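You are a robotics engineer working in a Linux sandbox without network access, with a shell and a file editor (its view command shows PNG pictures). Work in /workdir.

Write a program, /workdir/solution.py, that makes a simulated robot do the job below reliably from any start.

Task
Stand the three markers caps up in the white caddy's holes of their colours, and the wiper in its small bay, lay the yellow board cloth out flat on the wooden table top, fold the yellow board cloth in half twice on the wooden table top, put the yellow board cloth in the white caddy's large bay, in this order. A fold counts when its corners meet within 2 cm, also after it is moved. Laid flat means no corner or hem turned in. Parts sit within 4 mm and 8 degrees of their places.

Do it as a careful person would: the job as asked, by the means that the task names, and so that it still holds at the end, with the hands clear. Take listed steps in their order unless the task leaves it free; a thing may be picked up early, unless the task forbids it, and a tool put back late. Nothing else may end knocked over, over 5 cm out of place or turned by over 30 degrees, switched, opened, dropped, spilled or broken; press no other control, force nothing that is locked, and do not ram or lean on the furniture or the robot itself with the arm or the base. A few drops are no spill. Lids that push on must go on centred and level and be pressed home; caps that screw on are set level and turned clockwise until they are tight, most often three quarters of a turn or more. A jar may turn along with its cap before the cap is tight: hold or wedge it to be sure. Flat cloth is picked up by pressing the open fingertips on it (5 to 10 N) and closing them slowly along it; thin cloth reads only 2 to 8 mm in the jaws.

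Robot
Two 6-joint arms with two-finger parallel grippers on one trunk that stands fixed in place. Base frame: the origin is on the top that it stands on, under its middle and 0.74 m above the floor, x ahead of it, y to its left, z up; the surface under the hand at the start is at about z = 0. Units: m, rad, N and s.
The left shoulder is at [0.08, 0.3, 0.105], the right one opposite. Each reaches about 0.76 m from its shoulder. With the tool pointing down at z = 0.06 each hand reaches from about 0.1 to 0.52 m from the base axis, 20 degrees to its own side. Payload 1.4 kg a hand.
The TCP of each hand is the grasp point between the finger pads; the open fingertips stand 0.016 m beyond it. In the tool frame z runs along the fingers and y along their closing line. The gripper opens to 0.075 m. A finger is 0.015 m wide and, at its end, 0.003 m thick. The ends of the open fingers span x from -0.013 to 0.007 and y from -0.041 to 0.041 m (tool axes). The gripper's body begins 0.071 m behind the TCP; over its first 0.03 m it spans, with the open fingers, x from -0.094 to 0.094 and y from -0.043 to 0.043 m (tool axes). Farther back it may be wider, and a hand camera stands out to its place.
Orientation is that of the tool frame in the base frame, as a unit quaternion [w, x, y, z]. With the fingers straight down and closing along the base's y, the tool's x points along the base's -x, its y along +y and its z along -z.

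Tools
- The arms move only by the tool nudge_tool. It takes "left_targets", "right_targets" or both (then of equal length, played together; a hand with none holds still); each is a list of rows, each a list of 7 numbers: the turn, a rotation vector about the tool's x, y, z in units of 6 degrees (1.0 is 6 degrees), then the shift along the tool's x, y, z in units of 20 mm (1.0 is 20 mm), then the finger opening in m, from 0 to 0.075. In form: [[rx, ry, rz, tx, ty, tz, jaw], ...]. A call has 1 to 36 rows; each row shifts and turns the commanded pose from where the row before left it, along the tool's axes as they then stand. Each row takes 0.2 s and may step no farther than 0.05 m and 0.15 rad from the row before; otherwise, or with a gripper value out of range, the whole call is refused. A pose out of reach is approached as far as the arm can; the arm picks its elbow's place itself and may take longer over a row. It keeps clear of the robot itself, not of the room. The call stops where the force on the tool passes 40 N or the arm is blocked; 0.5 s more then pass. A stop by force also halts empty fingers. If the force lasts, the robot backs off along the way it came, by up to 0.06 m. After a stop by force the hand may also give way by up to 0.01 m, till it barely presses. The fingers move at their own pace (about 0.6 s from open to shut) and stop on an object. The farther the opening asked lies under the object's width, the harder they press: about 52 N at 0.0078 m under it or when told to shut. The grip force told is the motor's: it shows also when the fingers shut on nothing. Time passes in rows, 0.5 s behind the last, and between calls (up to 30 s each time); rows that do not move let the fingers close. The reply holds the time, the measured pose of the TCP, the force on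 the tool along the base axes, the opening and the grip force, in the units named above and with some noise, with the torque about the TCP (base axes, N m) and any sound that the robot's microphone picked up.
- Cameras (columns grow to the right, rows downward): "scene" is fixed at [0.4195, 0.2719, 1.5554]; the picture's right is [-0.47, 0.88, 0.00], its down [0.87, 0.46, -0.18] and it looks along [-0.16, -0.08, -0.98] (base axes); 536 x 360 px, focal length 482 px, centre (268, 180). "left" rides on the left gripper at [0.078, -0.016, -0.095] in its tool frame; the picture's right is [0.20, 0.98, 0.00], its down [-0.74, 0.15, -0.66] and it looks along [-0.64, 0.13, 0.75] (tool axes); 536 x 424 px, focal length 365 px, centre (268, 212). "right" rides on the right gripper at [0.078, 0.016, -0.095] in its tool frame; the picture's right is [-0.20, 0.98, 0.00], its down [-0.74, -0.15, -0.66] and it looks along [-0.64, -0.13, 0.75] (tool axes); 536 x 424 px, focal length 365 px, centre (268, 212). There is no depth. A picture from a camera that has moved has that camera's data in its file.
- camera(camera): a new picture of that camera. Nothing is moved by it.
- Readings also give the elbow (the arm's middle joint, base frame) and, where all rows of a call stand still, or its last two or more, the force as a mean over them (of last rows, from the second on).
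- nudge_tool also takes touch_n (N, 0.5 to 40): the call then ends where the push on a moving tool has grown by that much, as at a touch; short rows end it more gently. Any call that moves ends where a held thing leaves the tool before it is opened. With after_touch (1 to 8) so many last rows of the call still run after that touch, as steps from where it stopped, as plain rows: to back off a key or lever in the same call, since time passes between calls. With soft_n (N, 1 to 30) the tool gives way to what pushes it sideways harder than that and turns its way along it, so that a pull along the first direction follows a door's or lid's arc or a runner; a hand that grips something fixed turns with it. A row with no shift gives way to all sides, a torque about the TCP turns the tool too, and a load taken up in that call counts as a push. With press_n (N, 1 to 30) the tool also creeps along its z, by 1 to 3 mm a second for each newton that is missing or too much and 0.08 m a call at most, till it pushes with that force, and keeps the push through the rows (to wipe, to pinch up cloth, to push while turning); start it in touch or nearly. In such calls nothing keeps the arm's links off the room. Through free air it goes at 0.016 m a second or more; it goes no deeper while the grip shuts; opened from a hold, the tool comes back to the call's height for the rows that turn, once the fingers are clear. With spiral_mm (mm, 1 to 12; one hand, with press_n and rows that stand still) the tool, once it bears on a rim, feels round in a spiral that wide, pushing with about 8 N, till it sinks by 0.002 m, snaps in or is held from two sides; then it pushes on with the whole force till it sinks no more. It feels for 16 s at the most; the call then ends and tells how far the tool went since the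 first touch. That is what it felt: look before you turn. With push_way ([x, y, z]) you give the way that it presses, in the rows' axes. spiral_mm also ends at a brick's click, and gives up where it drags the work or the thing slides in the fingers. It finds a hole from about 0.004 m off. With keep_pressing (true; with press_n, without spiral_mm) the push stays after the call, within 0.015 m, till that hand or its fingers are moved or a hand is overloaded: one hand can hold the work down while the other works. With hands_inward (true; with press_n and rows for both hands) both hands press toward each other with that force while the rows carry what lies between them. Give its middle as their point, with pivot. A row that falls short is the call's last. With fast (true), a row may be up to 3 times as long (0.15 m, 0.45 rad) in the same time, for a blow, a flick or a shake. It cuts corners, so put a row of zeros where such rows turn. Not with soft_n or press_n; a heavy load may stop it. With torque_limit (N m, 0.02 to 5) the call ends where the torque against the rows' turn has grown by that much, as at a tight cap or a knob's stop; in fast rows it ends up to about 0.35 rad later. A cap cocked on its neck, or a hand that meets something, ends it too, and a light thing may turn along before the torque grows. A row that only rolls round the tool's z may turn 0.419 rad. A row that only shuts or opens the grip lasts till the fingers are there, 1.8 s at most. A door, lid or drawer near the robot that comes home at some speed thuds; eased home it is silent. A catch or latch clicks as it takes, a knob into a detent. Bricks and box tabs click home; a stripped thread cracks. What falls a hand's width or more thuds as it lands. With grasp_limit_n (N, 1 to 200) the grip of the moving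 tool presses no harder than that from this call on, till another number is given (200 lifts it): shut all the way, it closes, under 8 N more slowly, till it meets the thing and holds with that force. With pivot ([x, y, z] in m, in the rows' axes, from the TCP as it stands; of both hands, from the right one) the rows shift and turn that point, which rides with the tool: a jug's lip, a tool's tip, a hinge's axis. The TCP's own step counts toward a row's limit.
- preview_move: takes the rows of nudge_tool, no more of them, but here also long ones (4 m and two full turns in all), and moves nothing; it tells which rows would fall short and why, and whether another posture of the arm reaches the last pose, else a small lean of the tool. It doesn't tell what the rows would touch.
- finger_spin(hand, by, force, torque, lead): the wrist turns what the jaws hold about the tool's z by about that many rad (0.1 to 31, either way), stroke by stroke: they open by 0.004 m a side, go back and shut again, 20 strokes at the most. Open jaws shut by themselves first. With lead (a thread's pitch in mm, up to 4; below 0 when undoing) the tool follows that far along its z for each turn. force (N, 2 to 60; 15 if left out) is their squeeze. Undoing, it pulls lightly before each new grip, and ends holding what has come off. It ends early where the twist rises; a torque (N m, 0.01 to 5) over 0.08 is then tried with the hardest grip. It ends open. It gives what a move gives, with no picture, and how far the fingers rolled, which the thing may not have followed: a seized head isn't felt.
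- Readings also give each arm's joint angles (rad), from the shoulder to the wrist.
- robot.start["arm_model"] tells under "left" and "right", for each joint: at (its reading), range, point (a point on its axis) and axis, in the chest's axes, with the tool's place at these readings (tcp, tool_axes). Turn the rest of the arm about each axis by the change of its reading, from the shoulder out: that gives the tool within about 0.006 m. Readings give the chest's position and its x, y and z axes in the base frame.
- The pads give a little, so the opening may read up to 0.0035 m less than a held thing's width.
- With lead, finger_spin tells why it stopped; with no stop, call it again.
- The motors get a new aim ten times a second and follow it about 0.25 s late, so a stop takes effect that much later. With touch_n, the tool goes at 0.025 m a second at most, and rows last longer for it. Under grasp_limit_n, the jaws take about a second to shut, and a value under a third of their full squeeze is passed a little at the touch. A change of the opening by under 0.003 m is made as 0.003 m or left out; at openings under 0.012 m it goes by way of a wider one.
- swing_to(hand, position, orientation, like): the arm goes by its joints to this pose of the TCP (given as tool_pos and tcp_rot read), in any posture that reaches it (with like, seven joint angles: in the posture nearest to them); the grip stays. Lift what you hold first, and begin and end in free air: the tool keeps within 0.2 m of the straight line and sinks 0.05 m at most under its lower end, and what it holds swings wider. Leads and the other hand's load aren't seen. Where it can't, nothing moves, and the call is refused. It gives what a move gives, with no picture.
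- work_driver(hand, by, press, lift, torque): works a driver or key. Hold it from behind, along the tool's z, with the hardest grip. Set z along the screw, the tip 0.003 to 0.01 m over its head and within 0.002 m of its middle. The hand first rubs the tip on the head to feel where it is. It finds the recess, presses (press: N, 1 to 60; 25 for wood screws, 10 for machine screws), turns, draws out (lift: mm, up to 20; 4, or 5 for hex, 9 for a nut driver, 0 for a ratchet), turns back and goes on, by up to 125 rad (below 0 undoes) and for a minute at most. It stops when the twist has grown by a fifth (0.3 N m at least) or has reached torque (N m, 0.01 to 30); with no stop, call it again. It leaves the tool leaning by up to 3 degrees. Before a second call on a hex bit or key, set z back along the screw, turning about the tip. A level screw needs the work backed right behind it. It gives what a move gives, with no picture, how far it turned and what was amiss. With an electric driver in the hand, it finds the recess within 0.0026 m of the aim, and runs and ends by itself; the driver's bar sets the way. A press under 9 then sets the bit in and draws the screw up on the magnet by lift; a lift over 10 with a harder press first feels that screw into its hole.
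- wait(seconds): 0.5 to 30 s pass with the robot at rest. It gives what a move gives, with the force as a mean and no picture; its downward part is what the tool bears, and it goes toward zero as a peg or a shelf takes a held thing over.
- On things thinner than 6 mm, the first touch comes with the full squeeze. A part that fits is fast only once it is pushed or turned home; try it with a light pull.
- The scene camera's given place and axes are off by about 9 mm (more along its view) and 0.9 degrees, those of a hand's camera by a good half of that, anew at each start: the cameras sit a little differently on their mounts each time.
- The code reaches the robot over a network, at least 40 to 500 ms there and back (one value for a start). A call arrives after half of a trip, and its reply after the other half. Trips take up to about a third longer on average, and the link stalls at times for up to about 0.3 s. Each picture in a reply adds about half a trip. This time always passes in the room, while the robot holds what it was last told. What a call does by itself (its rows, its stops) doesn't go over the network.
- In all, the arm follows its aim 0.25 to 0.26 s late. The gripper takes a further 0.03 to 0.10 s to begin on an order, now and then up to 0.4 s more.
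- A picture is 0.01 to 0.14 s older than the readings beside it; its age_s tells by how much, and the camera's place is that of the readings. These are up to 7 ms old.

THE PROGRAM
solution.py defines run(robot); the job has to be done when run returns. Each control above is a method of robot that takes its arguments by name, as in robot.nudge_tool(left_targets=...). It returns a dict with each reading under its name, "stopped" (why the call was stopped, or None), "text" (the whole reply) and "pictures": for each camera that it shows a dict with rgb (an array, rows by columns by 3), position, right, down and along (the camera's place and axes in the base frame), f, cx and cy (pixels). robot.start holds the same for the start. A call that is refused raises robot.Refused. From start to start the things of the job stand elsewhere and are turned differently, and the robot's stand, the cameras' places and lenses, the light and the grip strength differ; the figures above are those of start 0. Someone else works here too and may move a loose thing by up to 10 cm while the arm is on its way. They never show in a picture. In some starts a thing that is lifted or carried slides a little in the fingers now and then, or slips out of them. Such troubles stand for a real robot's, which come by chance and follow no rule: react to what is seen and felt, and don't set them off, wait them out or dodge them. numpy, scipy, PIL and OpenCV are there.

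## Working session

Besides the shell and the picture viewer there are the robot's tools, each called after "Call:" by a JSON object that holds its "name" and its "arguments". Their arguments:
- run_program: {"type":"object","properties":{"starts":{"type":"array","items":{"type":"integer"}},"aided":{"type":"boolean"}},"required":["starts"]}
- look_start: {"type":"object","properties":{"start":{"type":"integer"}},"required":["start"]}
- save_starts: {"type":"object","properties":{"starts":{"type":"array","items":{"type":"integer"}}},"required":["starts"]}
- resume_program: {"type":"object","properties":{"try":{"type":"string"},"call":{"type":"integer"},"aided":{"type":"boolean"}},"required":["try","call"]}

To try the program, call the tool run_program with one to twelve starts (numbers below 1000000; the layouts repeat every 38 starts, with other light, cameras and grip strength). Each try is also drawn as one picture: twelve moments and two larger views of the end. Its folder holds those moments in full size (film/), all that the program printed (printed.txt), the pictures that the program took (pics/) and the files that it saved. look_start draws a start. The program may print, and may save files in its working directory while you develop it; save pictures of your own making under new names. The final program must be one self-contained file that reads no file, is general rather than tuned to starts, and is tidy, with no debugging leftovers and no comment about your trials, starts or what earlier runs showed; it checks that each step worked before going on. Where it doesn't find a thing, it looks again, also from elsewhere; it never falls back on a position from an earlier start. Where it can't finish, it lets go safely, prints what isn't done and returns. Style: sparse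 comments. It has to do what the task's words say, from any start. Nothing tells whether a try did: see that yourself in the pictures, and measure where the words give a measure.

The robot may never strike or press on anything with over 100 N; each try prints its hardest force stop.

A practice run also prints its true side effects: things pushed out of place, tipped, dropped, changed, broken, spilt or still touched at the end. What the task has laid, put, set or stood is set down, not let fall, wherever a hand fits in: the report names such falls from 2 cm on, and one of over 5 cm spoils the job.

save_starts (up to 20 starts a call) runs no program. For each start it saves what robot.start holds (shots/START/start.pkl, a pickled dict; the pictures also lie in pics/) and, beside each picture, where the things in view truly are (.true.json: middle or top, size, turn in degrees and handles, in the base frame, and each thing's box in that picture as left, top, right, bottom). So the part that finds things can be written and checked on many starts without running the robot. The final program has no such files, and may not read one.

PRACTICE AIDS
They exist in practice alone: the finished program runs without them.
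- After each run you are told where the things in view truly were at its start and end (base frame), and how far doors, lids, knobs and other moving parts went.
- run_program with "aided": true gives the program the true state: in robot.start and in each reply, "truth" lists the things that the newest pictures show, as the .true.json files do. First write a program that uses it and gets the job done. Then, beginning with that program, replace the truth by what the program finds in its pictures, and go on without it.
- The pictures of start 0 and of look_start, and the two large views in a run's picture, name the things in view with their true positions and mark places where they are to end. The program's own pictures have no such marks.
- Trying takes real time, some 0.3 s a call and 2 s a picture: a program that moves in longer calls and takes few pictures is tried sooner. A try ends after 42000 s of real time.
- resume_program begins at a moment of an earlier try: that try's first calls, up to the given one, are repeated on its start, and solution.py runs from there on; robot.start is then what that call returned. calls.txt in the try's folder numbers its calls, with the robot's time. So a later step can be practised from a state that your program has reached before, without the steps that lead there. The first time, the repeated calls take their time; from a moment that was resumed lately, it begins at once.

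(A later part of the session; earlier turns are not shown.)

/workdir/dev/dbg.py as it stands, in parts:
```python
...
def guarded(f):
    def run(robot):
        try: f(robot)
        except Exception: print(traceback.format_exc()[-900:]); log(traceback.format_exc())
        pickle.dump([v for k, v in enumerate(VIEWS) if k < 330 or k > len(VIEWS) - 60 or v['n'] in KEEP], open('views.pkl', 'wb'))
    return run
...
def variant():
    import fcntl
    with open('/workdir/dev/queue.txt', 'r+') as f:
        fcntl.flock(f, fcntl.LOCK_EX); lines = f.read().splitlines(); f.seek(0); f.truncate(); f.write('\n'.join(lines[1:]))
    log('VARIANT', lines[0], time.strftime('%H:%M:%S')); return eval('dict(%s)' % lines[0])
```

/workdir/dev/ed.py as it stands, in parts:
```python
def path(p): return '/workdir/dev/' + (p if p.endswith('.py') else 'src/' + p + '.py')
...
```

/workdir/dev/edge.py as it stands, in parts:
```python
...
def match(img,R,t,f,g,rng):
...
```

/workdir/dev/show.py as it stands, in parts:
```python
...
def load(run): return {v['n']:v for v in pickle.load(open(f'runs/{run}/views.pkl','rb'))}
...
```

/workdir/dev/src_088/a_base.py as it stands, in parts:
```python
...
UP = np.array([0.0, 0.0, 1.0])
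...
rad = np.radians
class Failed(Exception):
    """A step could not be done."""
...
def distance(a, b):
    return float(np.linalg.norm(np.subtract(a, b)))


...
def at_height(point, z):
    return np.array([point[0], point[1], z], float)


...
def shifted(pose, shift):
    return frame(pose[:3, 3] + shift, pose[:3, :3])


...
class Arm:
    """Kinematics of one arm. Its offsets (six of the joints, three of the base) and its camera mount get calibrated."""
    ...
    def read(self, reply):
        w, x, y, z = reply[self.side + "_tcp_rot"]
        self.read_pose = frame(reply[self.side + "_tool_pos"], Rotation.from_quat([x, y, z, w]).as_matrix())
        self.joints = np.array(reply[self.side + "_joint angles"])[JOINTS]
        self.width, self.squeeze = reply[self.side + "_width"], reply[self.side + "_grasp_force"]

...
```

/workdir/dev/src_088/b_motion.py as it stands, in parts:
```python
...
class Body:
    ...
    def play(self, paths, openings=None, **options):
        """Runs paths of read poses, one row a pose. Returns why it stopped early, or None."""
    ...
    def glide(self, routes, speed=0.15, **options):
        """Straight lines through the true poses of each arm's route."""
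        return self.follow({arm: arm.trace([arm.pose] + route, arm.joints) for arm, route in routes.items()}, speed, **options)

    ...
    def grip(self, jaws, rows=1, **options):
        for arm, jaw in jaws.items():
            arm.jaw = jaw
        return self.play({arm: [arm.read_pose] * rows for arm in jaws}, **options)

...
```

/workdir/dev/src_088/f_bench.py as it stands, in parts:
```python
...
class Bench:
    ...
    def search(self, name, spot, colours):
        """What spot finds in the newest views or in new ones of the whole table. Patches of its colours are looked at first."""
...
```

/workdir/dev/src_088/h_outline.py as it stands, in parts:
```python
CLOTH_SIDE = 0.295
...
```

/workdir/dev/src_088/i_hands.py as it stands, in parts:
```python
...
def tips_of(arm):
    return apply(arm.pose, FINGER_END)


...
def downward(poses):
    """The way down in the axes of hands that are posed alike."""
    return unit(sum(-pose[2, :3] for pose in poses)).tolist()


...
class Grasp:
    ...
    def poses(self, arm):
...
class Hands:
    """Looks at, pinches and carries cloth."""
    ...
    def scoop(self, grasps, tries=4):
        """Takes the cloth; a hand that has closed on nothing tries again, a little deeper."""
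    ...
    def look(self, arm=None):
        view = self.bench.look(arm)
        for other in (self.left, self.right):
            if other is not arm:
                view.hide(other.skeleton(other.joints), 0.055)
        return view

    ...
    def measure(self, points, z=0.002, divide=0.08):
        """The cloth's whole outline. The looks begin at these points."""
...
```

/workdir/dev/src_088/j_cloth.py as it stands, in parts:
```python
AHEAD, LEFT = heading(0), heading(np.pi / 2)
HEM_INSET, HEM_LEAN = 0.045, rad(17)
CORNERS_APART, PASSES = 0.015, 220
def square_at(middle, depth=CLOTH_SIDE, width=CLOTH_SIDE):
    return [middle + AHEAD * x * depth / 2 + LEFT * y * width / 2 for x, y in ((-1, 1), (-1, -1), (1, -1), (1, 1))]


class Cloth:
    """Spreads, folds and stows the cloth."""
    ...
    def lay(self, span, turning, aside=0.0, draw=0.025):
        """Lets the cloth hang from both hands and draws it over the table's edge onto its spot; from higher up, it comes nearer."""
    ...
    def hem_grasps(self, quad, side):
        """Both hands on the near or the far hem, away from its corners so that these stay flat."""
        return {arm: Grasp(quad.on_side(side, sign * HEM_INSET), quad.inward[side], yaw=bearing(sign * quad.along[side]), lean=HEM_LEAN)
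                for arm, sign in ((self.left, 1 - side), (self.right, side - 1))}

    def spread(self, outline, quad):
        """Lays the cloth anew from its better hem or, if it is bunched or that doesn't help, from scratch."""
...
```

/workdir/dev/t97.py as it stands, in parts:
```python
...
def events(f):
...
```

```bash
cd /workdir/dev; cat > t100.py <<'E'
import re,sys,glob,numpy as np
R=[]
for f in sorted(sum((glob.glob(f'/workdir/runs/{b}_start*/log.txt') for b in sys.argv[1:]),[])):
    first=set()
    for l in open(f):
        if l.startswith('=='): first=set()
        if l.startswith('SCOOP'):
            s=eval(l[6:]); s['run']=f[14:26]; s['first']=s['arm'] not in first; first.add(s['arm'])
            if s['kind'] in('spread','fold_once') and 'true_gap' in s: R.append(s)
for arm in 'lr':
  for far in (1,0):
    S=[s for s in R if s['arm']==arm and (s['io']<0)==far and s['first']]
    print(arm,'far' if far else 'near',len(S))
    if not S: continue
    for s in S: s['d']=s['depth']+s['gap']-s['true_gap']
    for key,bins in (('d',[0,12,14,16,18,20,22,24,40]),('true_gap',[-9,3,5,7,9,11,13,30]),('true_tilt',[-9,0,1,2,3,4,5,6,20]),('lean',[0,15,20,25,30,35,60]),('z',[-9,-4,-2,0,2,4,20])):
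        print('   ',key.ljust(9),' '.join('%d-%d: %d/%d w%.1f |'%(a,b,sum(not s['held'] for s in T),len(T),np.median([s['w'] for s in T if s['held']] or [0])) for a,b in zip(bins,bins[1:]) for T in [[s for s in S if a<=s[key]<b]] if T))
E
python3 t100.py 060 061 062 075 080 084 087
```

```text
l far 505
    d         12-14: 4/14 w1.3 | 14-16: 14/109 w1.6 | 16-18: 15/88 w1.6 | 18-20: 4/53 w1.7 | 20-22: 9/196 w1.8 | 22-24: 1/42 w1.8 | 24-40: 0/3 w1.8 |
    true_gap  3-5: 0/3 w1.8 | 5-7: 2/41 w1.8 | 7-9: 23/280 w1.8 | 9-11: 17/163 w1.6 | 11-13: 5/18 w1.5 |
    true_tilt 1-2: 2/5 w1.6 | 2-3: 42/447 w1.7 | 3-4: 3/53 w1.8 |
    lean      15-20: 47/505 w1.7 |
    z         -4--2: 0/1 w1.7 | -2-0: 15/123 w1.7 | 0-2: 30/360 w1.7 | 2-4: 2/21 w1.8 |
l near 343
    d         0-12: 1/1 w0.0 | 12-14: 8/20 w1.6 | 14-16: 15/165 w1.6 | 16-18: 8/62 w1.7 | 18-20: 0/33 w1.8 | 20-22: 4/53 w1.8 | 22-24: 0/6 w2.0 | 24-40: 3/3 w0.0 |
    true_gap  -9-3: 3/3 w0.0 | 3-5: 0/1 w1.9 | 5-7: 0/8 w1.9 | 7-9: 10/104 w1.8 | 9-11: 15/198 w1.7 | 11-13: 9/27 w1.6 | 13-30: 2/2 w0.0 |
    true_tilt 2-3: 33/317 w1.7 | 3-4: 6/26 w1.9 |
    lean      15-20: 39/343 w1.7 |
    z         0-2: 5/25 w1.6 | 2-4: 19/231 w1.8 | 4-20: 6/78 w1.7 |
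r far 505
    d         0-12: 9/12 w2.0 | 12-14: 15/34 w1.5 | 14-16: 41/102 w1.5 | 16-18: 23/78 w1.7 | 18-20: 32/126 w1.6 | 20-22: 9/110 w1.8 | 22-24: 2/33 w1.8 | 24-40: 0/10 w2.0 |
    true_gap  -9-3: 0/3 w1.5 | 3-5: 2/9 w2.1 | 5-7: 4/39 w1.8 | 7-9: 20/157 w1.8 | 9-11: 69/219 w1.6 | 11-13: 24/61 w1.6 | 13-30: 12/17 w2.0 |
    true_tilt -9-0: 1/2 w2.0 | 0-1: 2/2 w0.0 | 1-2: 10/25 w1.8 | 2-3: 108/409 w1.6 | 3-4: 9/62 w1.8 | 4-5: 1/5 w1.5 |
    lean      15-20: 84/311 w1.6 | 20-25: 29/89 w1.8 | 25-30: 12/80 w1.8 | 30-35: 3/14 w1.9 | 35-60: 3/11 w1.6 |
    z         -4--2: 1/17 w1.8 | -2-0: 58/238 w1.6 | 0-2: 46/198 w1.7 | 2-4: 16/39 w1.7 | 4-20: 8/10 w1.7 |
r near 343
    d         12-14: 1/12 w1.5 | 14-16: 8/171 w1.6 | 16-18: 6/63 w1.7 | 18-20: 3/22 w1.7 | 20-22: 4/57 w1.9 | 22-24: 2/16 w2.1 | 24-40: 0/2 w2.1 |
    true_gap  3-5: 1/3 w2.1 | 5-7: 2/17 w2.0 | 7-9: 7/113 w1.8 | 9-11: 12/194 w1.6 | 11-13: 2/16 w1.5 |
    true_tilt 1-2: 0/1 w1.8 | 2-3: 15/273 w1.7 | 3-4: 9/69 w1.9 |
    lean      15-20: 24/343 w1.7 |
    z         -2-0: 0/1 w1.5 | 0-2: 7/144 w1.6 | 2-4: 7/159 w1.8 | 4-20: 4/31 w1.9 |
```

```bash
cd /workdir; grep -n -B16 -A3 "SCOOP.*'arm': 'r'.*'io': -.*False" runs/087_start135/log.txt | head -70 | cut -c1-260
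```

```text
1297-839 camera left
1298-  TRUTH measured [[[254, 29, 3], [452, -50, 1], [488, 238, 6], [199, 263, 11]], 0.91, 0.026]
1299-  share 0.90
1300-  quad 0.90 [[195, 258], [233, -18], [449, -50], [487, 236]] [279, 218, 288, 293] dents [36, 5, 4, 5] blunts [5, 7, 2, 3] [12 16  0  3]
1301-== spread call 839 03:40:31
1302-840 t1441.5 l10 [482.3 195.9  48.5] w25.4 g0 f1 roll-2.4 r10 [449.5 -13.1  35.3] w25.2 g0 f-2 roll3.4   
1303-841 camera left
1304-  sight [481, 191, 0] [1, 0, 0]
1305-842 camera right
1306-  sight [454, -5, 0] [4, 0, 0]
1307-  TRUTH hover [[[254, 29, 3], [452, -50, 1], [488, 238, 6], [199, 263, 11]], 0.91, 0.026]
1308-843 t1443.8 l4 [480.5 193.8  15.5] w25.4 g0 f1 roll-2.5 r4 [458.5  -7.   25.1] w25.2 g0 f-0 roll1.7   
1309-844 t1444.9 l2 [480.3 194.2  14.9] w25.4 g0 f5 roll-2.2 r2 [460.   -6.   24.7] w25.2 g0 f1 roll1.0 {'press_n': 6, 'push_way': [0.2923717047225904, 0.0, 0.9563047559625566]}  
1310-845 t1447.4 l1 [480.3 193.   15.3] w2.2 g54 f6 roll-1.9 r1 [457.7  -7.5  19.2] w0.0 g41 f6 roll0.8 {'press_n': 6, 'push_way': [0.2923717047225904, 0.0, 0.9563047559625566]}  
1311-846 t1448.7 l3 [473.4 194.8  26.9] w2.4 g54 f-1 roll-3.4 r3 [451.9  -7.7  30.4] w0.0 g40 f-0 roll2.0   
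1312-SCOOP {'kind': 'spread', 'arm': 'l', 'n': 846, 'depth': 16, 'gap': 9, 'tilt': 2.8, 'io': -0.99, 'lean': 17, 'true_tilt': 2.2, 'true_gap': 9.9, 'z': -1.3, 'w': 2.4, 'held': True}
1313:SCOOP {'kind': 'spread', 'arm': 'r', 'n': 846, 'depth': 16, 'gap': 9, 'tilt': 2.8, 'io': -0.72, 'lean': 18, 'true_tilt': 1.0, 'true_gap': 14.4, 'z': 8.6, 'w': 0.0, 'held': False}
1314-847 t1450.7 r6 [449.6 -12.3  48.1] w26.9 g0 f-1 roll3.5   
1315-848 camera right
1316-  sight [458, -4, 0] [-10, 1, 0]
1317-  TRUTH hover [[[256, 24, 4], [453, -50, 1], [482, 233, 31], [209, 271, 11]], 0.9, 0.031]
1318-849 t1452.6 r4 [456.7   1.4  42.2] w26.9 g0 f4 roll-0.7   
1319-850 t1453.7 r2 [443.6  -7.3  20.6] w26.9 g0 f-1 roll2.4 {'press_n': 6, 'push_way': [0.29202265306418035, -0.04884976962595499, 0.9551630594316599]}  
1320-851 t1456.1 r1 [451.3  -2.1  19.2] w0.0 g42 f7 roll0.8 {'press_n': 6, 'push_way': [0.29202265306418035, -0.04884976962595499, 0.9551630594316599]}  
1321-852 t1457.4 r3 [441.1  -3.4  28.7] w0.0 g41 f-0 roll2.6   
1322:SCOOP {'kind': 'spread', 'arm': 'r', 'n': 852, 'depth': 18, 'gap': 9, 'tilt': 2.8, 'io': -0.71, 'lean': 17, 'true_tilt': 2.4, 'true_gap': 8.5, 'z': 4.4, 'w': 0.0, 'held': False}
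1323-853 t1459.4 r6 [442.3 -14.4  55.7] w29.0 g0 f-0 roll2.1   
1324-854 camera right
1325-  sight [448, -6, 0] [15, -2, 0]
```

```bash
cd /workdir/dev; sed -n 1,40p src/a_base.py | grep -n "ELBOW\|JOINTS\|TIP"; cat > t101.py <<'E'
import re,sys,glob,pickle,numpy as np
sys.path.insert(0,'.'); import lib; from lib import *
start=pickle.load(open('/workdir/start0/start.pkl','rb')) if 0 else pickle.load(open(sorted(glob.glob('/workdir/shots/*/start.pkl'))[0],'rb'))
A={s[0]:Arm(s,start) for s in('left','right')}
print(A['r'].points, A['r'].limits)
def pos(l,s):
    m=re.search(s+r'\d+ \[ *(\S+) +(\S+) +(\S+?) *\]',l); return m and np.array(list(map(float,m.groups())))
R=[]
for f in sorted(sum((glob.glob(f'/workdir/runs/{b}_start*/log.txt') for b in sys.argv[1:]),[])):
    first=set(); P={}; H={}
    for l in open(f):
        if l.startswith('=='): first=set()
        if re.match(r'\d+ t',l):
            for s in 'lr':
                p=pos(l,' '+s)
                if p is not None: H.setdefault(s,[]).append((p,l))
        if l.startswith('SCOOP'):
            s=eval(l[6:]); s['run']=f[14:26]; s['first']=s['arm'] not in first; first.add(s['arm'])
            if s['kind'] in('spread','fold_once') and 'true_gap' in s:
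                h=H[s['arm']]; k=[i for i in range(len(h)-1,max(len(h)-9,0),-1) if 'press_n' in h[i][1]]
                if not k: continue
                s['p']=h[k[-1]][0]; s['pre']=h[k[-1]-1][0]; s['shut']=h[k[0]][0]; R.append(s)
pickle.dump(R,open('scoops.pkl','wb'))
for arm in 'lr':
  for far in (1,):
    S=[s for s in R if s['arm']==arm and (s['io']<0)==far]
    for s in S:
        s['d']=s['depth']+s['gap']-s['true_gap']; s['x']=s['p'][0]; r=np.linalg.norm(s['p'][:2]-A[arm].base[:2]*1000); s['r']=r
        s['w_']=r-185*np.sin(np.radians(s['lean']))*np.sqrt(max(1-s['io']**2,0)); s['prez']=s['pre'][2]; s['pz']=s['p'][2]; s['sz']=s['shut'][2]
    for lo,hi in((0,18),(19,40)):
      print(arm,'depth',lo,hi)
      Q=[s for s in S if lo<=s['depth']<=hi]
      for key,bins in (('x',range(400,520,10)),('r',range(380,560,10)),('w_',range(370,480,10)),('prez',range(8,40,2)),('pz',range(8,40,2)),('sz',range(8,40,2))):
        print('   ',key.ljust(5),' '.join('%d: %d/%d |'%(a,sum(not s['held'] for s in T),len(T)) for a,b in zip(bins,bins[1:]) for T in [[s for s in Q if a<=s[key]<b]] if T))
E
python3 t101.py 060 061 062 075 080 084 087
```

```text
15:JOINTS = [0, 1, 3, 4, 5, 6]
16:ELBOW = np.eye(6)[2]
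18:TIP = 0.016
[[ 0.06   -0.3     0.0642]
 [ 0.08   -0.2998  0.1051]
 [ 0.1953 -0.299   0.3426]
 [ 0.4468 -0.2971  0.3607]
 [ 0.4849 -0.2969  0.286 ]
 [ 0.4447 -0.2969  0.2515]] [[-2.58309  3.01942]
 [-1.53589  2.05949]
 [ 0.03491  3.05433]
 [-1.53589  1.53589]
 [ 0.03491  3.10669]
 [-2.05949  2.05949]]
l depth 0 18
    x     400: 0/1 | 410: 0/1 | 420: 2/6 | 430: 0/9 | 440: 3/18 | 450: 10/45 | 460: 8/58 | 470: 14/76 | 480: 7/37 | 490: 0/1 |
    r     380: 3/13 | 390: 1/18 | 400: 8/45 | 410: 15/69 | 420: 7/57 | 430: 7/36 | 440: 1/5 |
    w_    370: 4/15 | 380: 0/14 | 390: 3/31 | 400: 11/52 | 410: 16/66 | 420: 5/53 | 430: 2/12 | 440: 1/4 |
    prez  14: 5/39 | 16: 30/189 | 18: 8/21 | 20: 1/3 |
    pz    14: 9/57 | 16: 33/183 | 18: 2/12 |
    sz    12: 0/1 | 14: 8/34 | 16: 30/155 | 18: 6/49 | 20: 0/7 | 22: 0/6 |
l depth 19 40
    x     400: 0/1 | 410: 0/6 | 420: 0/15 | 430: 0/28 | 440: 1/48 | 450: 4/69 | 460: 5/67 | 470: 2/50 | 480: 1/19 | 490: 1/5 | 500: 0/1 |
    r     380: 0/40 | 390: 1/54 | 400: 6/72 | 410: 3/49 | 420: 2/45 | 430: 1/25 | 440: 1/4 | 450: 0/1 |
    w_    370: 0/29 | 380: 2/59 | 390: 3/58 | 400: 4/56 | 410: 4/52 | 420: 0/35 | 430: 1/6 | 440: 0/2 |
    prez  14: 3/32 | 16: 10/250 | 18: 1/28 |
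    pz    14: 5/47 | 16: 8/244 | 18: 1/19 |
    sz    12: 1/1 | 14: 3/30 | 16: 8/197 | 18: 1/64 | 20: 1/9 | 22: 0/7 | 24: 0/2 |
r depth 0 18
    x     400: 12/24 | 410: 4/19 | 420: 7/24 | 430: 8/18 | 440: 18/36 | 450: 12/29 | 460: 11/33 | 470: 19/47 | 480: 9/28 | 490: 4/4 |
    r     410: 2/6 | 420: 2/6 | 430: 2/6 | 440: 6/9 | 450: 7/14 | 460: 6/21 | 470: 9/26 | 480: 4/21 | 490: 19/36 | 500: 18/37 | 510: 13/28 | 520: 13/36 | 530: 11/37 | 540: 4/13 |
    w_    370: 0/6 | 380: 4/7 | 390: 0/3 | 400: 9/14 | 410: 7/18 | 420: 5/15 | 430: 3/20 | 440: 12/28 | 450: 14/30 | 460: 18/40 |
    prez  8: 1/2 | 12: 2/5 | 14: 26/70 | 16: 31/97 | 18: 23/62 | 20: 22/40 | 22: 3/6 | 24: 2/3 | 26: 2/3 |
    pz    12: 0/5 | 14: 56/135 | 16: 37/113 | 18: 14/30 | 20: 5/9 | 22: 2/2 | 24: 2/2 |
    sz    12: 0/5 | 14: 52/114 | 16: 45/112 | 18: 17/46 | 20: 3/18 | 22: 0/3 | 24: 0/1 |
r depth 19 40
    x     400: 3/20 | 410: 3/23 | 420: 6/26 | 430: 6/30 | 440: 7/35 | 450: 8/41 | 460: 9/49 | 470: 19/84 | 480: 2/21 | 490: 3/7 |
    r     400: 0/2 | 410: 0/3 | 420: 1/9 | 430: 1/10 | 440: 1/8 | 450: 4/19 | 460: 8/25 | 470: 2/20 | 480: 3/20 | 490: 9/49 | 500: 11/55 | 510: 19/55 | 520: 9/63 | 530: 5/34 | 540: 1/13 |
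    w_    370: 0/2 | 380: 2/15 | 390: 4/11 | 400: 1/10 | 410: 4/19 | 420: 4/16 | 430: 2/18 | 440: 5/24 | 450: 8/37 | 460: 18/68 |
    prez  10: 1/1 | 12: 0/6 | 14: 6/83 | 16: 31/186 | 18: 11/50 | 20: 15/42 | 22: 1/4 | 24: 0/1 | 28: 1/2 | 30: 1/1 | 32: 2/3 |
    pz    12: 1/13 | 14: 25/180 | 16: 31/162 | 18: 8/21 | 20: 4/6 | 22: 1/1 | 24: 1/2 | 28: 1/2 | 30: 1/1 | 32: 1/1 |
    sz    12: 0/8 | 14: 27/140 | 16: 37/179 | 18: 6/36 | 20: 2/21 | 22: 1/3 | 26: 1/1 | 30: 1/1 |
```

```bash
cd /workdir/dev; cat > t102.py <<'E'
import re,sys,glob,numpy as np
from collections import defaultdict
def pos(l,s):
    m=re.search(s+r'\d+ \[ *(\S+) +(\S+) +(\S+?) *\]',l); return m and np.array(list(map(float,m.groups())))
for f in sorted(sum((glob.glob(f'/workdir/runs/{b}_start*/log.txt') for b in sys.argv[1:]),[])):
    L=open(f).read().splitlines(); first=set(); C=None; out=defaultdict(list); P={}
    for i,l in enumerate(L):
        if l.startswith('=='): first=set()
        if re.match(r'\d+ t',l):
            for s in 'lr':
                p=pos(l,' '+s)
                if p is not None: P[s]=p
        m=re.search(r'TRUTH hover (\[\[.*)',l)
        if m: C=np.array(eval(m[1])[0],float)
        if l.startswith('SCOOP'):
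            s=eval(l[6:]); fst=s['arm'] not in first; first.add(s['arm'])
            if not(fst and s['kind'] in('spread','fold_once') and C is not None): continue
            key=s['arm']+('f' if s['io']<0 else 'n'); k=int(np.argmin(np.linalg.norm(C[:,:2]-P[s['arm']][:2],axis=1)))
            if s['held']: out[key].append('+'); continue
            nxt=next((m for x in L[i:i+40] for m in [re.search(r'TRUTH (?:hover|measured) (\[\[.*)',x)] if m),None)
            if nxt is None: out[key].append('?'); continue
            D=np.array(eval(nxt[1])[0],float)[k]-C[k]; out[key].append('(%d%s%d)'%(D[0]*(1 if key[1]=='f' else -1),'ws'[1-k%2],C[k,2]))
    print(f[14:26],' | '.join(k+' '+''.join(out[k]) for k in('rf','lf','ln','rn')))
E
python3 t102.py 080 084 087
```

```text
080_start106 rf ++++++++++ | lf ++++++++++ | ln ++++++++++ | rn ++++++++++
080_start107 rf ++++(4s4)+++++++ | lf ++++++++++++ | ln +++ | rn +++
080_start108 rf ++(1w3)++++++(7s1)++(2w12)++ | lf +++++++++++++++ | ln (12s1)++ | rn +++
080_start109 rf ++++++++++(7s1)+++ | lf +++++++++++++++ | ln ++++++ | rn +++++++
080_start110 rf ++++++++++++++ | lf ++++++++++++++ | ln ++++ | rn ++++
080_start111 rf +++++++++++++ | lf +++++++++++++ | ln ++++++ | rn ++++++
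080_start112 rf ++++++ | lf ++++++ | ln  | rn 
080_start113 rf +(6s1)++ | lf ++++ | ln ++++++(0w4)(9s2)++ | rn ++++++(0s1)+++
080_start114 rf (8s1)(4w1)++++++ | lf +(4s3)++++++ | ln +++++ | rn ++++(10s1)
080_start115 rf +++++(6w1)++ | lf (8w7)++++++ | ln +++++++ | rn ++++++
080_start116 rf (8s1)+++(5s1)++++++++ | lf +++++++++++++ | ln (9s1)(4s6)+(7s6)++++ | rn ++(8w12)+++++
080_start117 rf +++++++++++(6s1)+(8s6)++++ | lf +++++(18s1)++++++++++++ | ln ++++ | rn ++++
084_start118 rf (9s1)(7w1)(8s2)++(8s4)(9w1)(8s1)(8w10) | lf +++++++++ | ln +(11w26)(3w2)+++++(15s5) | rn +++++++++
084_start119 rf ++++(6w3)(9s3)++ | lf ++++++++ | ln ++(-2s16)++ | rn +++++
084_start120 rf +++(8s1)+++++ | lf ++++++++(6s5) | ln +++++++ | rn +++++++
084_start121 rf (10s3)++++ | lf +++++ | ln +(0w18)+++++++ | rn +(0s1)++(11s1)++++
084_start122 rf ++(8w1)(8s1)+++(8s1)+(4w1)(10s4)(13s1) | lf ++++++(5s1)+++++ | ln +++++++++++ | rn +++++(11s9)+++++
084_start123 rf ++(7s1)+(10s5)+++(11s6)+++++ | lf (4w1)++++++++++++(5w1) | ln (5s1)+++++ | rn +++++(9s1)
084_start124 rf (8s1)(7s1)(6w1)++(3w3) | lf +++(5s5)++ | ln ++++++++ | rn +++(0w23)++(-6w48)+
084_start125 rf (7s1)(7s1)+++(6s5) | lf ++++++ | ln ++++++ | rn ++++++
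084_start126 rf +(4w1)(6s1)+(5s1)+++++(8w17)+ | lf ++++++++++++ | ln +++++ | rn ++(5s1)++
084_start127 rf (3s1)+(7s1)+(9s1)(7w1)++ | lf (2w1)++++++(16s7) | ln (19s1)++++++ | rn +(13s1)+++++
084_start128 rf +(7w1)+++(4s1)+++(3s1)+ | lf +++++++++++ | ln (13w29)+(1w1)+(4s1)++++ | rn +++++++(6w5)+
084_start129 rf +(12s5)+(8s1)(2w20)(6s1)+(7s4)(5w8)++++ | lf (9w24)+(8s1)+(5s1)(4w16)+(3w1)+++++ | ln +++++++ | rn +++++++
087_start130 rf (4w2)+(4w27)(6s1)+++++ | lf ++++++(10s5)(7w13)+ | ln (0w3)+++(14s1)+ | rn (0s5)+++++
087_start131 rf (8s1)++(2w12)(6s1) | lf +(7s1)+++ | ln +(6s1)+++++++ | rn +++++++++
087_start132 rf +(3w1)+++++(5w1)(6s4)++++ | lf (8w2)(6s2)+++++++++++ | ln ++ | rn ++
087_start133 rf +++++++(4w20)+++ | lf ++(-166w1)++++++++ | ln (4s1)(3s3)++ | rn ++++
087_start134 rf + | lf + | ln (-5s15) | rn +
087_start135 rf +++(1w1)++ | lf ++++++ | ln ++++++ | rn ++++++
087_start136 rf ++++(4s2)(6s2)+(8s1)+++(6w18)+(2w10)+ | lf (4w6)+++++++++++++(8w19) | ln ++++++(9s1)(8s1)+(8s1) | rn ++++++++++
087_start137 rf (5s1)(0w2)+(8s1)+(8s1)+++(6s1)+++ | lf +(1s7)(10s7)+(3s4)++(8w20)++++(9s6) | ln +++ | rn +++
087_start138 rf +(4w1)(5s2)(5w1)(6s5)++(5w1) | lf (7w5)+(5w18)(5s1)++++ | ln +++++ | rn +++++
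087_start139 rf +++(6w12)++++(9s5)(5w3) | lf +++++(7s2)+++(4s1) | ln +++++++++ | rn +(-4w24)+++++++
087_start140 rf (4s2)+(8s1)++ | lf (2w5)(6s1)+(5s1)+ | ln (12s7)+++++ | rn ++++++
087_start141 rf (11s2)(7s1)+(8s1)+(11w1)(9w1)++(9s3) | lf +++(9w1)++++++ | ln +++++ | rn +++++
```

```bash
cd /workdir/dev; cat > t103.py <<'E'
import sys,glob,numpy as np
from t97 import events
for f in sorted(sum((glob.glob(f'/workdir/runs/{b}/log.txt') for b in sys.argv[1:]),[])):
    E=[e for e in events(f) if e['ok'] and e['share']>.92]
    print(f[14:26],len(E))
    for k in range(4):
        print('   ',k,' '.join('%2d'%min(np.hypot(max(e['z'][k]-3,0),max(e['inn'][k]-3,0)),99) if np.hypot(max(e['z'][k]-3,0),max(e['inn'][k]-3,0))>8 else ' .' for e in E))
E
python3 t103.py '087_start*' '084_start*' 2>/dev/null | cut -c1-170
```

```text
084_start118 19
    0  .  .  .  .  .  .  .  .  .  .  .  .  .  .  .  .  .  .  .
    1  .  .  . 46  .  .  .  . 82 93  .  .  .  .  .  .  .  .  .
    2  .  .  .  .  .  .  .  .  .  .  .  . 20  .  .  .  .  .  .
    3 52 39 38  . 33 33 31 29  .  . 14 10 15  .  . 10  .  .  .
084_start119 14
    0  .  .  .  .  .  .  .  .  .  .  .  .  .  .
    1  .  . 17 12  .  8  .  . 31 28  .  .  .  .
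    2  8  .  .  .  .  .  .  .  .  .  .  .  .  .
    3 36 23  .  . 11 10  .  .  .  .  .  .  .  .
084_start120 15
    0  .  .  .  .  .  .  .  .  9  .  .  .  .  .  .
    1  .  .  .  . 26 14  .  .  .  . 47 10 10 39 36
    2  .  .  .  .  .  .  .  .  .  .  .  .  .  .  .
    3  .  .  .  . 21 23  .  .  .  .  .  8 13  .  .
084_start121 9
    0  .  .  .  .  .  .  .  .  .
    1  .  .  .  .  . 12  .  .  .
    2  .  .  .  .  .  .  .  .  .
    3  .  .  .  .  . 11 11 19  .
084_start122 27
    0  .  .  .  .  .  .  .  .  .  .  .  .  .  .  .  .  .  .  .  .  .  .  .  .  .  .  .
    1  .  .  .  .  .  . 24  .  .  .  .  . 19  .  .  .  .  9  9  . 10  .  . 11 13  .  .
    2  .  .  .  .  .  .  .  .  .  .  .  .  .  .  .  .  .  .  . 10  .  .  .  .  .  .  .
    3 11 11 12 14  .  .  .  .  .  .  .  .  . 43 38 25 25 25 25 23 23 82 71  .  .  .  .
084_start123 28
    0  .  .  .  .  .  .  .  .  .  .  .  .  .  .  .  . 11  .  .  .  .  .  .  .  .  .  .  .
    1  .  . 22 16  .  . 22 14  .  .  .  . 26 24  .  .  .  . 32 24  .  .  .  .  8 11  .  .
    2  .  .  .  .  .  .  .  .  .  .  .  .  .  .  .  .  .  .  .  .  .  .  .  .  .  .  .  .
    3 32  9  .  . 14  .  .  .  .  .  .  .  .  . 13  .  .  .  .  . 11 16  .  .  .  .  .  .
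084_start124 6
    0  .  .  .  .  .  .
    1  .  .  .  .  8  .
    2  .  .  .  .  .  .
    3  .  .  .  .  .  .
084_start125 12
    0  .  .  .  .  .  .  .  .  .  .  .  .
    1  .  .  .  .  .  .  .  .  .  .  .  .
    2  .  .  .  .  .  .  .  .  .  .  .  .
    3  .  . 17 12  .  . 10  8  8  .  .  .
084_start126 23
    0  .  .  .  .  9  .  .  .  .  .  .  .  .  .  .  .  .  .  .  .  .  .  .
    1  .  . 10 11  .  . 16 12  .  .  .  . 16 17  .  . 21 20  .  .  .  . 45
    2  .  .  .  .  .  .  .  .  .  .  .  .  .  .  .  .  .  .  .  .  .  .  .
    3 42 39  .  . 10  .  .  .  .  . 43 36  .  . 40 38  .  . 23 23 24 23 21
084_start127 22
    0  .  .  .  .  .  .  .  .  . 21  .  .  .  .  .  .  .  .  .  .  .  .
    1  .  .  .  .  .  .  .  .  .  .  . 19  .  . 10 12  9 15  .  .  .  .
    2  .  .  .  .  .  .  .  .  . 10  9  .  .  .  .  .  .  .  .  .  .  .
    3 38 36  .  . 41 31 41  .  . 36 31  .  . 42 30 28 30 28 32 19  .  .
084_start128 23
    0  .  .  .  .  .  .  .  .  .  .  .  .  .  .  .  .  .  .  .  .  .  .  .
    1  .  . 39 24  .  .  .  . 38 32 21 18 17 16  .  .  .  .  .  .  .  .  .
    2  .  .  .  .  .  .  .  .  .  .  .  .  .  .  .  .  .  .  .  .  .  .  .
    3 39 41  .  . 46 42 24 20  .  . 48 95 96  .  .  .  .  .  .  .  .  .  .
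084_start129 24
    0  .  .  .  .  .  .  .  .  .  .  .  .  .  .  .  .  .  .  .  .  .  .  .  .
    1  .  . 56 45 45 24 26  .  .  .  .  .  .  .  . 26 24  .  . 33 32  . 32 33
    2  .  .  .  .  .  .  .  .  .  .  .  .  .  .  .  .  .  .  .  .  .  .  .  .
    3 12  .  .  .  . 26 27  .  .  .  .  .  . 13  .  .  . 31 20  .  . 46  .  .
087_start130 24
    0  .  .  .  .  .  .  .  .  .  .  .  .  .  .  .  .  .  .  .  .  .  .  .  .
    1  .  .  .  . 10  .  9  9  .  .  .  .  .  .  .  . 23 22  .  .  .  .  .  .
    2  .  .  .  .  .  .  .  .  .  .  .  .  .  .  .  .  .  .  .  .  .  .  .  .
    3 33 23  .  .  .  . 13  .  .  . 42 46 32 31 23 18 17 19 29 25 12  9  9  9
087_start131 20
    0  .  .  .  .  .  .  .  .  .  .  .  .  .  .  .  .  .  .  .  .
    1  .  .  .  .  .  .  .  .  .  .  .  .  .  .  .  .  .  .  .  .
    2  .  .  .  .  .  .  .  .  .  . 13  .  .  .  .  .  .  .  .  .
    3 18 18 11 10 11 11  .  . 27 22 22 21 21 20 20 20 20 21 20 20
087_start132 18
    0  .  .  .  .  .  .  .  .  .  .  .  .  .  .  .  .  .  .
    1  .  .  .  .  . 37 34 33 25  .  . 41 39  . 12 10  .  .
    2  .  .  .  .  .  .  .  .  .  .  .  .  .  .  .  .  .  .
    3  .  . 20 24 22  .  .  .  . 32 27  .  . 24  .  . 14 19
087_start133 12
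    0  .  .  .  .  .  .  .  .  .  .  .  .
    1  .  .  .  .  . 20 22 19 13  .  .  .
    2  .  .  .  .  .  .  .  .  .  .  .  .
    3 31 30  .  .  .  .  .  .  .  .  . 48
087_start134 0
    0 
    1 
    2 
    3 
087_start135 10
    0  .  .  .  .  .  .  .  .  .  .
    1  .  .  .  . 10  .  .  .  .  .
    2  .  .  .  .  .  .  .  .  .  .
    3 46 46  8  9  .  . 19 13  .  9
087_start136 34
    0  .  .  .  .  .  .  .  .  .  .  .  .  .  .  .  .  .  .  .  .  .  .  .  .  .  .  .  .  .  .  .  .  .  .
    1  .  .  .  .  .  .  .  .  .  . 13  .  .  . 15  8  .  .  .  . 20 10  .  .  .  .  . 35 22 22 18 19 17 19
    2  .  .  .  .  .  .  .  .  .  .  .  . 12  .  .  .  .  .  .  .  .  .  .  .  .  .  .  .  .  .  .  .  .  .
    3  .  .  .  .  8  . 22 19 19 18  .  . 30 24  .  . 34 26 24 24  .  . 10 11  .  .  .  8  8  9  .  .  .  .
087_start137 25
    0  .  .  .  .  .  .  .  .  .  .  .  .  .  .  .  .  .  .  .  .  .  .  .  .  .
    1  .  .  .  .  .  .  .  .  . 12  .  . 18  .  9  .  9 44 42  .  . 37 44  .  .
    2  .  .  .  .  .  .  .  .  .  .  .  .  .  .  .  .  .  .  .  .  .  .  .  .  .
    3 45 39 39 40  9  9  .  .  .  . 23 21  . 31 28  .  .  8 11 11  .  .  . 21 20
087_start138 18
    0  .  .  .  .  .  .  .  .  .  .  .  . 13  .  .  .  .  .
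    1  .  .  .  . 17 13  .  . 13  .  .  .  .  .  .  .  .  .
    2  .  .  .  .  .  .  . 11  .  .  .  .  .  .  .  .  .  .
    3 22 18 33 28 15 15 16  .  .  . 11 13 13 12 16 15 15 14
087_start139 20
    0  .  .  .  .  .  .  .  .  .  .  .  .  .  .  .  .  .  .  .  .
    1  .  . 16 13  .  . 12  8  . 39 37  .  .  .  .  . 22 10  .  .
    2  .  .  .  .  .  . 10  .  .  .  .  .  .  .  .  .  .  .  .  .
    3  .  .  .  . 33 28  .  . 33  .  .  .  .  . 11  .  .  .  .  .
087_start140 10
    0  .  .  .  .  .  . 24  .  .  .
    1  .  .  .  .  .  .  .  .  .  .
    2  .  .  .  .  .  .  .  .  .  .
    3  .  .  .  .  .  .  .  .  .  .
087_start141 21
    0  .  .  .  .  .  .  .  .  .  .  .  .  .  .  .  .  .  .  .  .  .
    1  .  .  .  .  .  .  .  .  8  .  .  .  . 33 26  .  . 13 13 12 12
    2  .  .  .  .  .  .  .  .  .  .  .  .  .  .  .  .  .  .  .  .  .
    3  .  . 24 30  .  .  .  .  .  . 29 27 32  .  .  8 12  .  . 10  .
```

```bash
cd /workdir/dev; python3 t97.py 087_start131 087_start138 087_start130 087_start136 2>/dev/null | cut -c1-130
```

```text
087_start130
        30 
  UL    57 
  UL    46 
  UL    86 A 1:NL z 1 in 4 bl 1| 3:FR z 2 in24 bl 2| 
  L     95 B 1:FL z 1 in-5 bl 2| 3:NR z26 in28 bl 4| lf1.7 rf0.0 rf0.0 rf1.9
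  L     97 A 1:NL z 1 in 7 bl 2| 3:FR z-3 in-1 bl 2| lf0.4 rf1.7
  L     97 A 1:NL z12 in 8 bl 8| 3:FR z 1 in-4 bl 7| ln0.0 rn0.0 ln1.5 rn1.9
  F     50 
  UL    86 
  L     95 A 1:FL z12 in-3 bl 1| 3:NR z 1 in16 bl11| lf1.3 rf0.0 rf0.0 rf0.0 rf1.9
  F     50 
  UL    62 
  UL    91 B 1:NR z13 in40 bl22| 3:FL z18 in 5 bl 4| 
  L     97 A 1:FR z 1 in 0 bl 6| 3:NL z 1 in 5 bl 2| lf1.9 rf0.0 rf2.1
  L     98 A 1:FR z 0 in 1 bl11| 3:NL z 6 in45 bl 5| ln1.7 rn1.9
  L     97 B 1:NR z 4 in 1 bl 5| 3:FL z19 in31 bl15| lf1.7 rf1.5
  L     95 A 1:FR z 1 in-3 bl 2| 3:NL z 1 in26 bl17| lf1.9 rf1.7
  L     93 B 1:NR z18 in21 bl 5| 3:FL z13 in17 bl10| lf0.0 rf2.1 lf2.1
  L     95 A 1:FR z 1 in 0 bl 1| 3:NL z 2 in32 bl 7| lf0.0 rf1.3 lf1.7
  s!    96 A 1:FR z 1 in 0 bl 2| 3:NL z 1 in28 bl 5| 
  UL!   24 
  U!    28 
  U!    20 
  UL    82 
  L     96 B 1:FL z 9 in 2 bl 4| 3:NR z12 in12 bl 6| lf1.9 rf1.1
  F!    97 B 1:FL z 9 in 4 bl 5| 3:NR z11 in 8 bl10| 
  F     51 
  G     26 
        26 
087_start131
        31 
  UL    28 
  UL    82 
  L     97 B 1:FR z 1 in 0 bl 2| 3:NL z18 in14 bl10| lf0.4 rf0.0 rf1.6
  F     49 
  UL    89 
  L     97 B 1:NR z 1 in 3 bl 2| 3:FL z14 in 3 bl 5| lf0.0 rf0.8 lf1.6
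  F!    99 B 1:NR z 1 in 2 bl 3| 3:FL z14 in 1 bl 3| 
  F     48 
  G     23 
  UL    39 
  U!    28 
  UL    82 
  L     97 B 1:NR z 1 in 4 bl 3| 3:FL z 7 in 2 bl 2| lf1.6 rf1.6
  F     48 
  G     25 
        27 
        27 
  UL    60 
  UL    82 B 1:NL z 2 in179 bl 7| 3:FR z12 in 4 bl 8| 
  L     97 A 1:FL z 0 in 0 bl 5| 3:NR z 1 in30 bl 7| lf0.4 rf0.0 rf0.4
  L     95 B 1:NL z 3 in 3 bl 2| 3:FR z20 in17 bl13| lf2.0 rf0.0 rf2.0
  L     99 B 1:NL z 1 in 1 bl 3| 3:FR z20 in16 bl17| ln0.8 rn1.6
  L     99 B 1:NL z 1 in 0 bl 4| 3:FR z20 in15 bl18| ln1.6 rn2.0
  L     98 B 1:NL z 1 in 0 bl 3| 3:FR z20 in14 bl15| ln1.6 rn2.0
  L     98 B 1:NL z 1 in 1 bl 4| 3:FR z20 in14 bl11| ln0.8 rn1.6
  F     49 
  G     26 
        27 
        27 
  U!    17 
  U!    13 
  UL    59 
087_start136
        30 
  UL    68 
  L     76 ln1.8 rn1.9
  L     87 A 1:FR z 8 in43 bl 7| 3:NL z 3 in-7 bl 1| lf0.0 rf1.6 lf0.8
  L     96 A 1:FR z 8 in 0 bl 1| 3:NL z 3 in 3 bl 5| ln1.6 rn1.6
  F     49 
  G     28 
  UL    60 
  UL    86 
  L     98 A 1:FL z 1 in-1 bl 3| 3:NR z 5 in 6 bl 8| lf1.6 rf1.6
  F     48 
  UL    82 A 1:NR z 3 in93 bl 2| 3:FL z 1 in-11 bl 7| 
  L     96 B 1:FR z 1 in-1 bl 3| 3:NL z11 in 5 bl 5| lf1.6 rf1.6
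  F     48 
  G     25 
        25 
        27 
        27 
  UL    56 
  UL    76 
  L     95 B 1:FL z 4 in 4 bl 4| 3:NR z20 in18 bl20| lf1.6 rf1.6
  !     96 B 1:FL z 5 in 3 bl 5| 3:NR z20 in12 bl17| 
  L     96 A 1:NL z14 in10 bl 5| 3:FR z 1 in 4 bl15| lf1.6 rf0.0 rf1.6
  L     93 B 1:FL z 3 in-1 bl 5| 3:NR z21 in27 bl17| lf1.6 rf1.6
  L     97 A 1:NL z16 in11 bl 4| 3:FR z 1 in 2 bl15| lf1.8 rf0.0 rf0.0 rf0.0 rf0.8
  L     93 B 1:FL z 4 in-1 bl 2| 3:NR z20 in33 bl15| lf1.8 rf1.8
  L!   100 B 1:FL z 3 in 5 bl 4| 3:NR z20 in21 bl16| lf1.6 rf0.8
  L     96 A 1:NL z21 in13 bl 2| 3:FR z 1 in 7 bl12| lf1.6 rf1.6
  F     48 
  UL    84 
  L     95 A 1:FL z 9 in-1 bl 3| 3:NR z 1 in13 bl 8| lf1.8 rf0.0 rf1.9
  L     94 A 1:FL z10 in 2 bl 3| 3:NR z 1 in 9 bl 3| ln0.0 rn1.6 ln0.0 ln1.9
  F!    96 A 1:FL z10 in 0 bl 2| 3:NR z 1 in 8 bl 6| 
  L     95 B 1:NL z 1 in38 bl16| 3:FR z10 in 7 bl15| lf0.9 rf1.6
  L     95 B 1:NL z 1 in25 bl12| 3:FR z10 in 8 bl15| ln1.8 rn1.8
  L     96 A 1:FL z19 in13 bl 7| 3:NR z 2 in 7 bl 8| lf1.8 rf0.0 rf1.6
  F!    96 A 1:FL z19 in11 bl10| 3:NR z 1 in 8 bl 7| 
087_start138
        30 
  UL    72 
  L     96 A 1:FR z-8 in 1 bl 5| 3:NL z 1 in25 bl14| lf0.0 rf1.7 lf0.7
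  s!    97 A 1:FR z-8 in 2 bl 6| 3:NL z 1 in21 bl15| 
  L     97 A 1:FR z 1 in-3 bl 3| 3:NL z 1 in36 bl12| ln1.7 rn1.7
  L     98 B 1:NR z19 in 9 bl 5| 3:FL z18 in 3 bl 5| lf1.7 rf0.0 rf3.6
  L     97 A 1:FR z 1 in 0 bl 3| 3:NL z18 in 9 bl10| lf0.0 rf0.0 lf0.0 rf0.0 lf1.3 rf0.0 rf2.0
  L     98 B 1:NR z16 in 7 bl 9| 3:FL z 5 in-1 bl 3| lf0.0 rf0.0 lf1.7 rf0.0 rf0.0 rf1.7
  F     48 
  G     25 
        27 
        27 
  UL    57 
  UL    65 
  UL    83 B 1:NR z 5 in72 bl15| 3:FL z 7 in-11 bl 2| 
  L     97 A 1:FR z 2 in-3 bl 2| 3:NL z13 in 9 bl10| lf2.0 rf0.0 rf1.7
  F     49 
  G     24 
        26 
        26 
        26 
  UL!   48 
  UL    77 A 1:FR z 3 in15 bl 6| 3:NL z 1 in44 bl10| 
  L     96 B 1:NR z 1 in 6 bl 3| 3:FL z16 in 2 bl 3| lf1.7 rf1.7
  F     49 
  G     24 
        26 
        26 
  UL    51 
  UL    73 
  L     98 B 1:FR z 0 in 0 bl 2| 3:NL z18 in 9 bl12| lf0.3 rf1.7
  !     98 B 1:FR z 1 in 3 bl 3| 3:NL z18 in 6 bl11| 
  F     48 
  G     26 
        27 
        27 
```

```bash
cd /workdir/dev; cat > var_pinch.py <<'E'
import random
PV = dict(press=6, rows=2, pre=0)
def pinch(self, grasps, poses):
    body = self.body
    body.glide({arm: [shifted(pose, 0.01 * UP), shifted(pose, -0.003 * UP)] for arm, pose in poses.items()}, 0.07)
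    press = dict(press_n=PV['press'], push_way=downward(poses.values()))
    body.grip({arm: arm.jaw for arm in poses}, PV['rows'], **press)
    for arm, grasp in grasps.items():
        grasp.point = at_height(tips_of(arm), 0) + grasp.inward * ((grasp.point - tips_of(arm)) @ grasp.inward)
    for k, rows in enumerate((1, 2, 2, 2)):
        if k == 0 and PV['pre']:
            if not body.play({arm: [shifted(arm.read_pose, PV['pre'] / 1000 * g.inward)] * 3 for arm, g in grasps.items()}, [1, 0, 0], **press) and all(a.width < 0.006 for a in poses): break
        elif not body.grip({arm: 0.0 for arm in poses}, rows, **press):
            break
    lift = ((0.012, 0), (0.024, 0.002), (0.034, 0.007))
    body.play({arm: [shifted(arm.read_pose, height * UP + slack * grasp.inward) for height, slack in lift]
               for arm, grasp in grasps.items()})
Hands.pinch = pinch
E
cat > exp_s10.py <<'E'
PEEK = False; BEGAN = time.time(); CAP = 72 * 60
try: VAR = variant()
except Exception: VAR = dict(inset=22)
HEM_INSET = VAR['inset'] / 1000; RNG = random.Random(time.time_ns()); PASSES = 60
def trial(self, quad):
    V = dict(depth=RNG.choice([16, 18.5]), gap=RNG.choice([5.5, 9]), tilt=RNG.choice([2.0, 4.0]), press=RNG.choice([5, 10]), rows=RNG.choice([2, 5]), pre=RNG.choice([0, 9]))
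    log('TRIAL', dict(V, inset=VAR['inset'])); KIND[0] = 'spread'; log('== spread call', COUNT['call'], time.strftime('%H:%M:%S'))
    grasps = self.hem_grasps(quad, 2)
    for g in grasps.values():
        g.depth, g.gap, g.tilt, g.lean = V['depth'] / 1000, V['gap'] / 1000, rad(V['tilt']), HEM_LEAN + 3.5 * max(2 * HEM_INSET - 0.09, 0)
    PV.update(V)
    try: self.hands.scoop(grasps, tries=3)
    finally: PV.update(press=6, rows=2, pre=0)
    v = self.bench.look(self.left); T(self.bench, 'closed')
    span = max(distance(tips_of(self.left), tips_of(self.right)), min(quad.lengths[2], CLOTH_SIDE) - 2 * HEM_INSET)
    self.lay(span, [self.left, self.right])
def advance(self):
    if time.time() - BEGAN > CAP: raise Failed('time')
    looks = square_at(self.spot - 0.03 * AHEAD, 0.23, 0.26)
    outline = self.hands.measure(looks if self.looks else [], 0.002, 0.08); self.looks = looks
    quad = outline.quad(AHEAD); flaw = abs(quad.lengths[2] - CLOTH_SIDE) + quad.dents[2]
    if quad.share > 0.8 and flaw < 0.06 and self.setbacks < 2 and all(0.3 < g.point[0] < self.table_edge - 0.008 for g in self.hem_grasps(quad, 2).values()):
        self.shares = []; trial(self, quad)
    else:
        self.spread(outline, quad)
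    return False
Cloth.advance = advance
run = guarded(run)
E
grep -n "def measure" -A3 src/i_hands.py; cat mock.py | head -60; grep -n "TRUTH measured" ../runs/087_start135/log.txt | head -3
```

```text
389:    def measure(self, points, z=0.002, divide=0.08):
390-        """The cloth's whole outline. The looks begin at these points."""
391-        views, visited = self.look_around(points, divide), list(points)
392-        if not views or Outline(views).share < 0.07:
# mock robot: kinematics + a drawn yellow polygon; smoke-tests solution.py (debug build). usage: python3 dev/mock.py
import sys,pickle,os,numpy as np; os.makedirs('/tmp/mock',exist_ok=True); os.chdir('/tmp/mock'); sys.path.insert(0,'/workdir')
import solution as M; from solution import *
START=pickle.load(open('/workdir/runs/058_start47/start.pkl','rb'))
class Robot:
    class Refused(Exception): pass
    def __init__(s):
        s.start=START; s.arms={n:Arm(n,START) for n in ('left','right')}; s.clock=1.; s.poly=np.array(square_at(np.array([.335,.11,0]))); s.corners=s.poly.copy(); s.hang=None
    def reply(s):
        r=dict(clock=s.clock,stopped=None,text='',truth=[dict(name='cloth',own_corners=s.corners.tolist(),lies_open=1,top_z=0)])
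        for n,a in s.arms.items():
            q=Rotation.from_matrix(a.read_pose[:3,:3]).as_quat(); r.update({n+'_tool_pos':a.read_pose[:3,3].tolist(),n+'_tcp_rot':[q[3],*q[:3]],n+'_joint angles':np.insert(a.joints,2,0).tolist(),n+'_width':max(a.jaw,.003),n+'_grasp_force':30*(a.jaw==0),n+'_wrist_force':[0,0,0]})
        return r
    def preview_move(s,**k): return dict(text='ok')
    def wait(s,**k): return s.reply()
    def nudge_tool(s,**k):
        for n,a in s.arms.items():
            P=a.read_pose
            for row in k.get(n+'_targets',[]):
                row=np.array(row); assert np.linalg.norm(row[3:6])*.02<=.0501 and np.linalg.norm(row[:3])*rad(6)<=.1501 and 0<=row[6]<=.075,row
                P=P@twist(np.r_[row[:3]*rad(6),row[3:6]*.02]); q=a.solve(P,a.joints,margin=-.05)
                if q is None: print('no IK',n,P[:3,3])
                else: a.joints=q
                a.jaw=row[6]; s.clock+=.2/len([x for x in k if 'targets' in x])
            a.read_pose=a.forward(a.joints)
        s.clock+=.7; return s.reply()
    def camera(s,camera):
        p=dict(START['pictures'][camera]); P=given_pose(p) if camera=='scene' else s.arms[camera].read_pose@s.arms[camera].given_mount
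        p.update(position=P[:3,3],right=P[:3,0],down=P[:3,1],along=P[:3,2]); cam=Camera(P,p)
        pts=cam.on_plane(np.dstack(np.indices(p['rgb'].shape[:2])[::-1]),0.002); img=np.zeros(p['rgb'].shape,np.uint8); img[:]=(178,150,109)
        img[pts[...,0]>.5]=(90,90,95); inside=np.ones(img.shape[:2],bool)
        for a,b in zip(s.poly,np.roll(s.poly,-1,0)): inside&=(pts-a)@np.cross(UP,b-a)>0
        img[inside]=(226,200,85); p['rgb']=img; s.clock+=.3
        return dict(s.reply(),pictures={camera:p})
robot=Robot(); bench=Bench(robot); bench.casts={n:np.zeros(3) for n in ('left','right','scene')}; bench.caddy=flat_frame(.303,.665,0); bench.hole_colours=COLOURS
Bench.caddy_in=lambda s,v:None
def then(name,poly,corners):
    f=getattr(Cloth,name)
    def g(s,*a):
        r=f(s,*a); robot.poly=np.array(poly); robot.corners=np.array(corners,float); print(name,'done at',int(robot.clock)); return r
    setattr(Cloth,name,g)
c=np.array([.335,.11,0]); A=square_at(c)
then('fold_once',square_at(c+AHEAD*.074,.148),[A[3]+[.012,.004,.002],A[2]+[-.01,0,.002],A[2],A[3]])
then('fold_again',square_at(c+AHEAD*.074-LEFT*.074,.148,.148),[A[2]]*4)
then('stow',square_at(np.array([.36,.665,0]),.148,.148),[[.43,.6,0]]*4)
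if hasattr(Outline,'cover'): Outline.cover=(lambda f: lambda s,*a: f(s,*a)*0)(Outline.cover)
M.PASSES=7; M.CAP=1400; M._corner_spread=(lambda f: lambda *a: (print("spread %.1f"%(f(*a)*1000)),0.005)[1])(M._corner_spread)
cloth=Cloth(bench); cloth.put_away(); print('ok',robot.clock)
257:  TRUTH measured [[[189, 353, 1], [83, 466, 2], [147, 486, 19], [291, 414, 1]], 0.29, 0.054]
346:  TRUTH measured [[[173, 268, 8], [209, 39, 6], [372, 102, 22], [458, 201, 7]], 0.54, 0.032]
436:  TRUTH measured [[[221, 89, 1], [233, 109, 6], [312, 254, 1], [343, 334, 1]], 0.35, 0.058]
```

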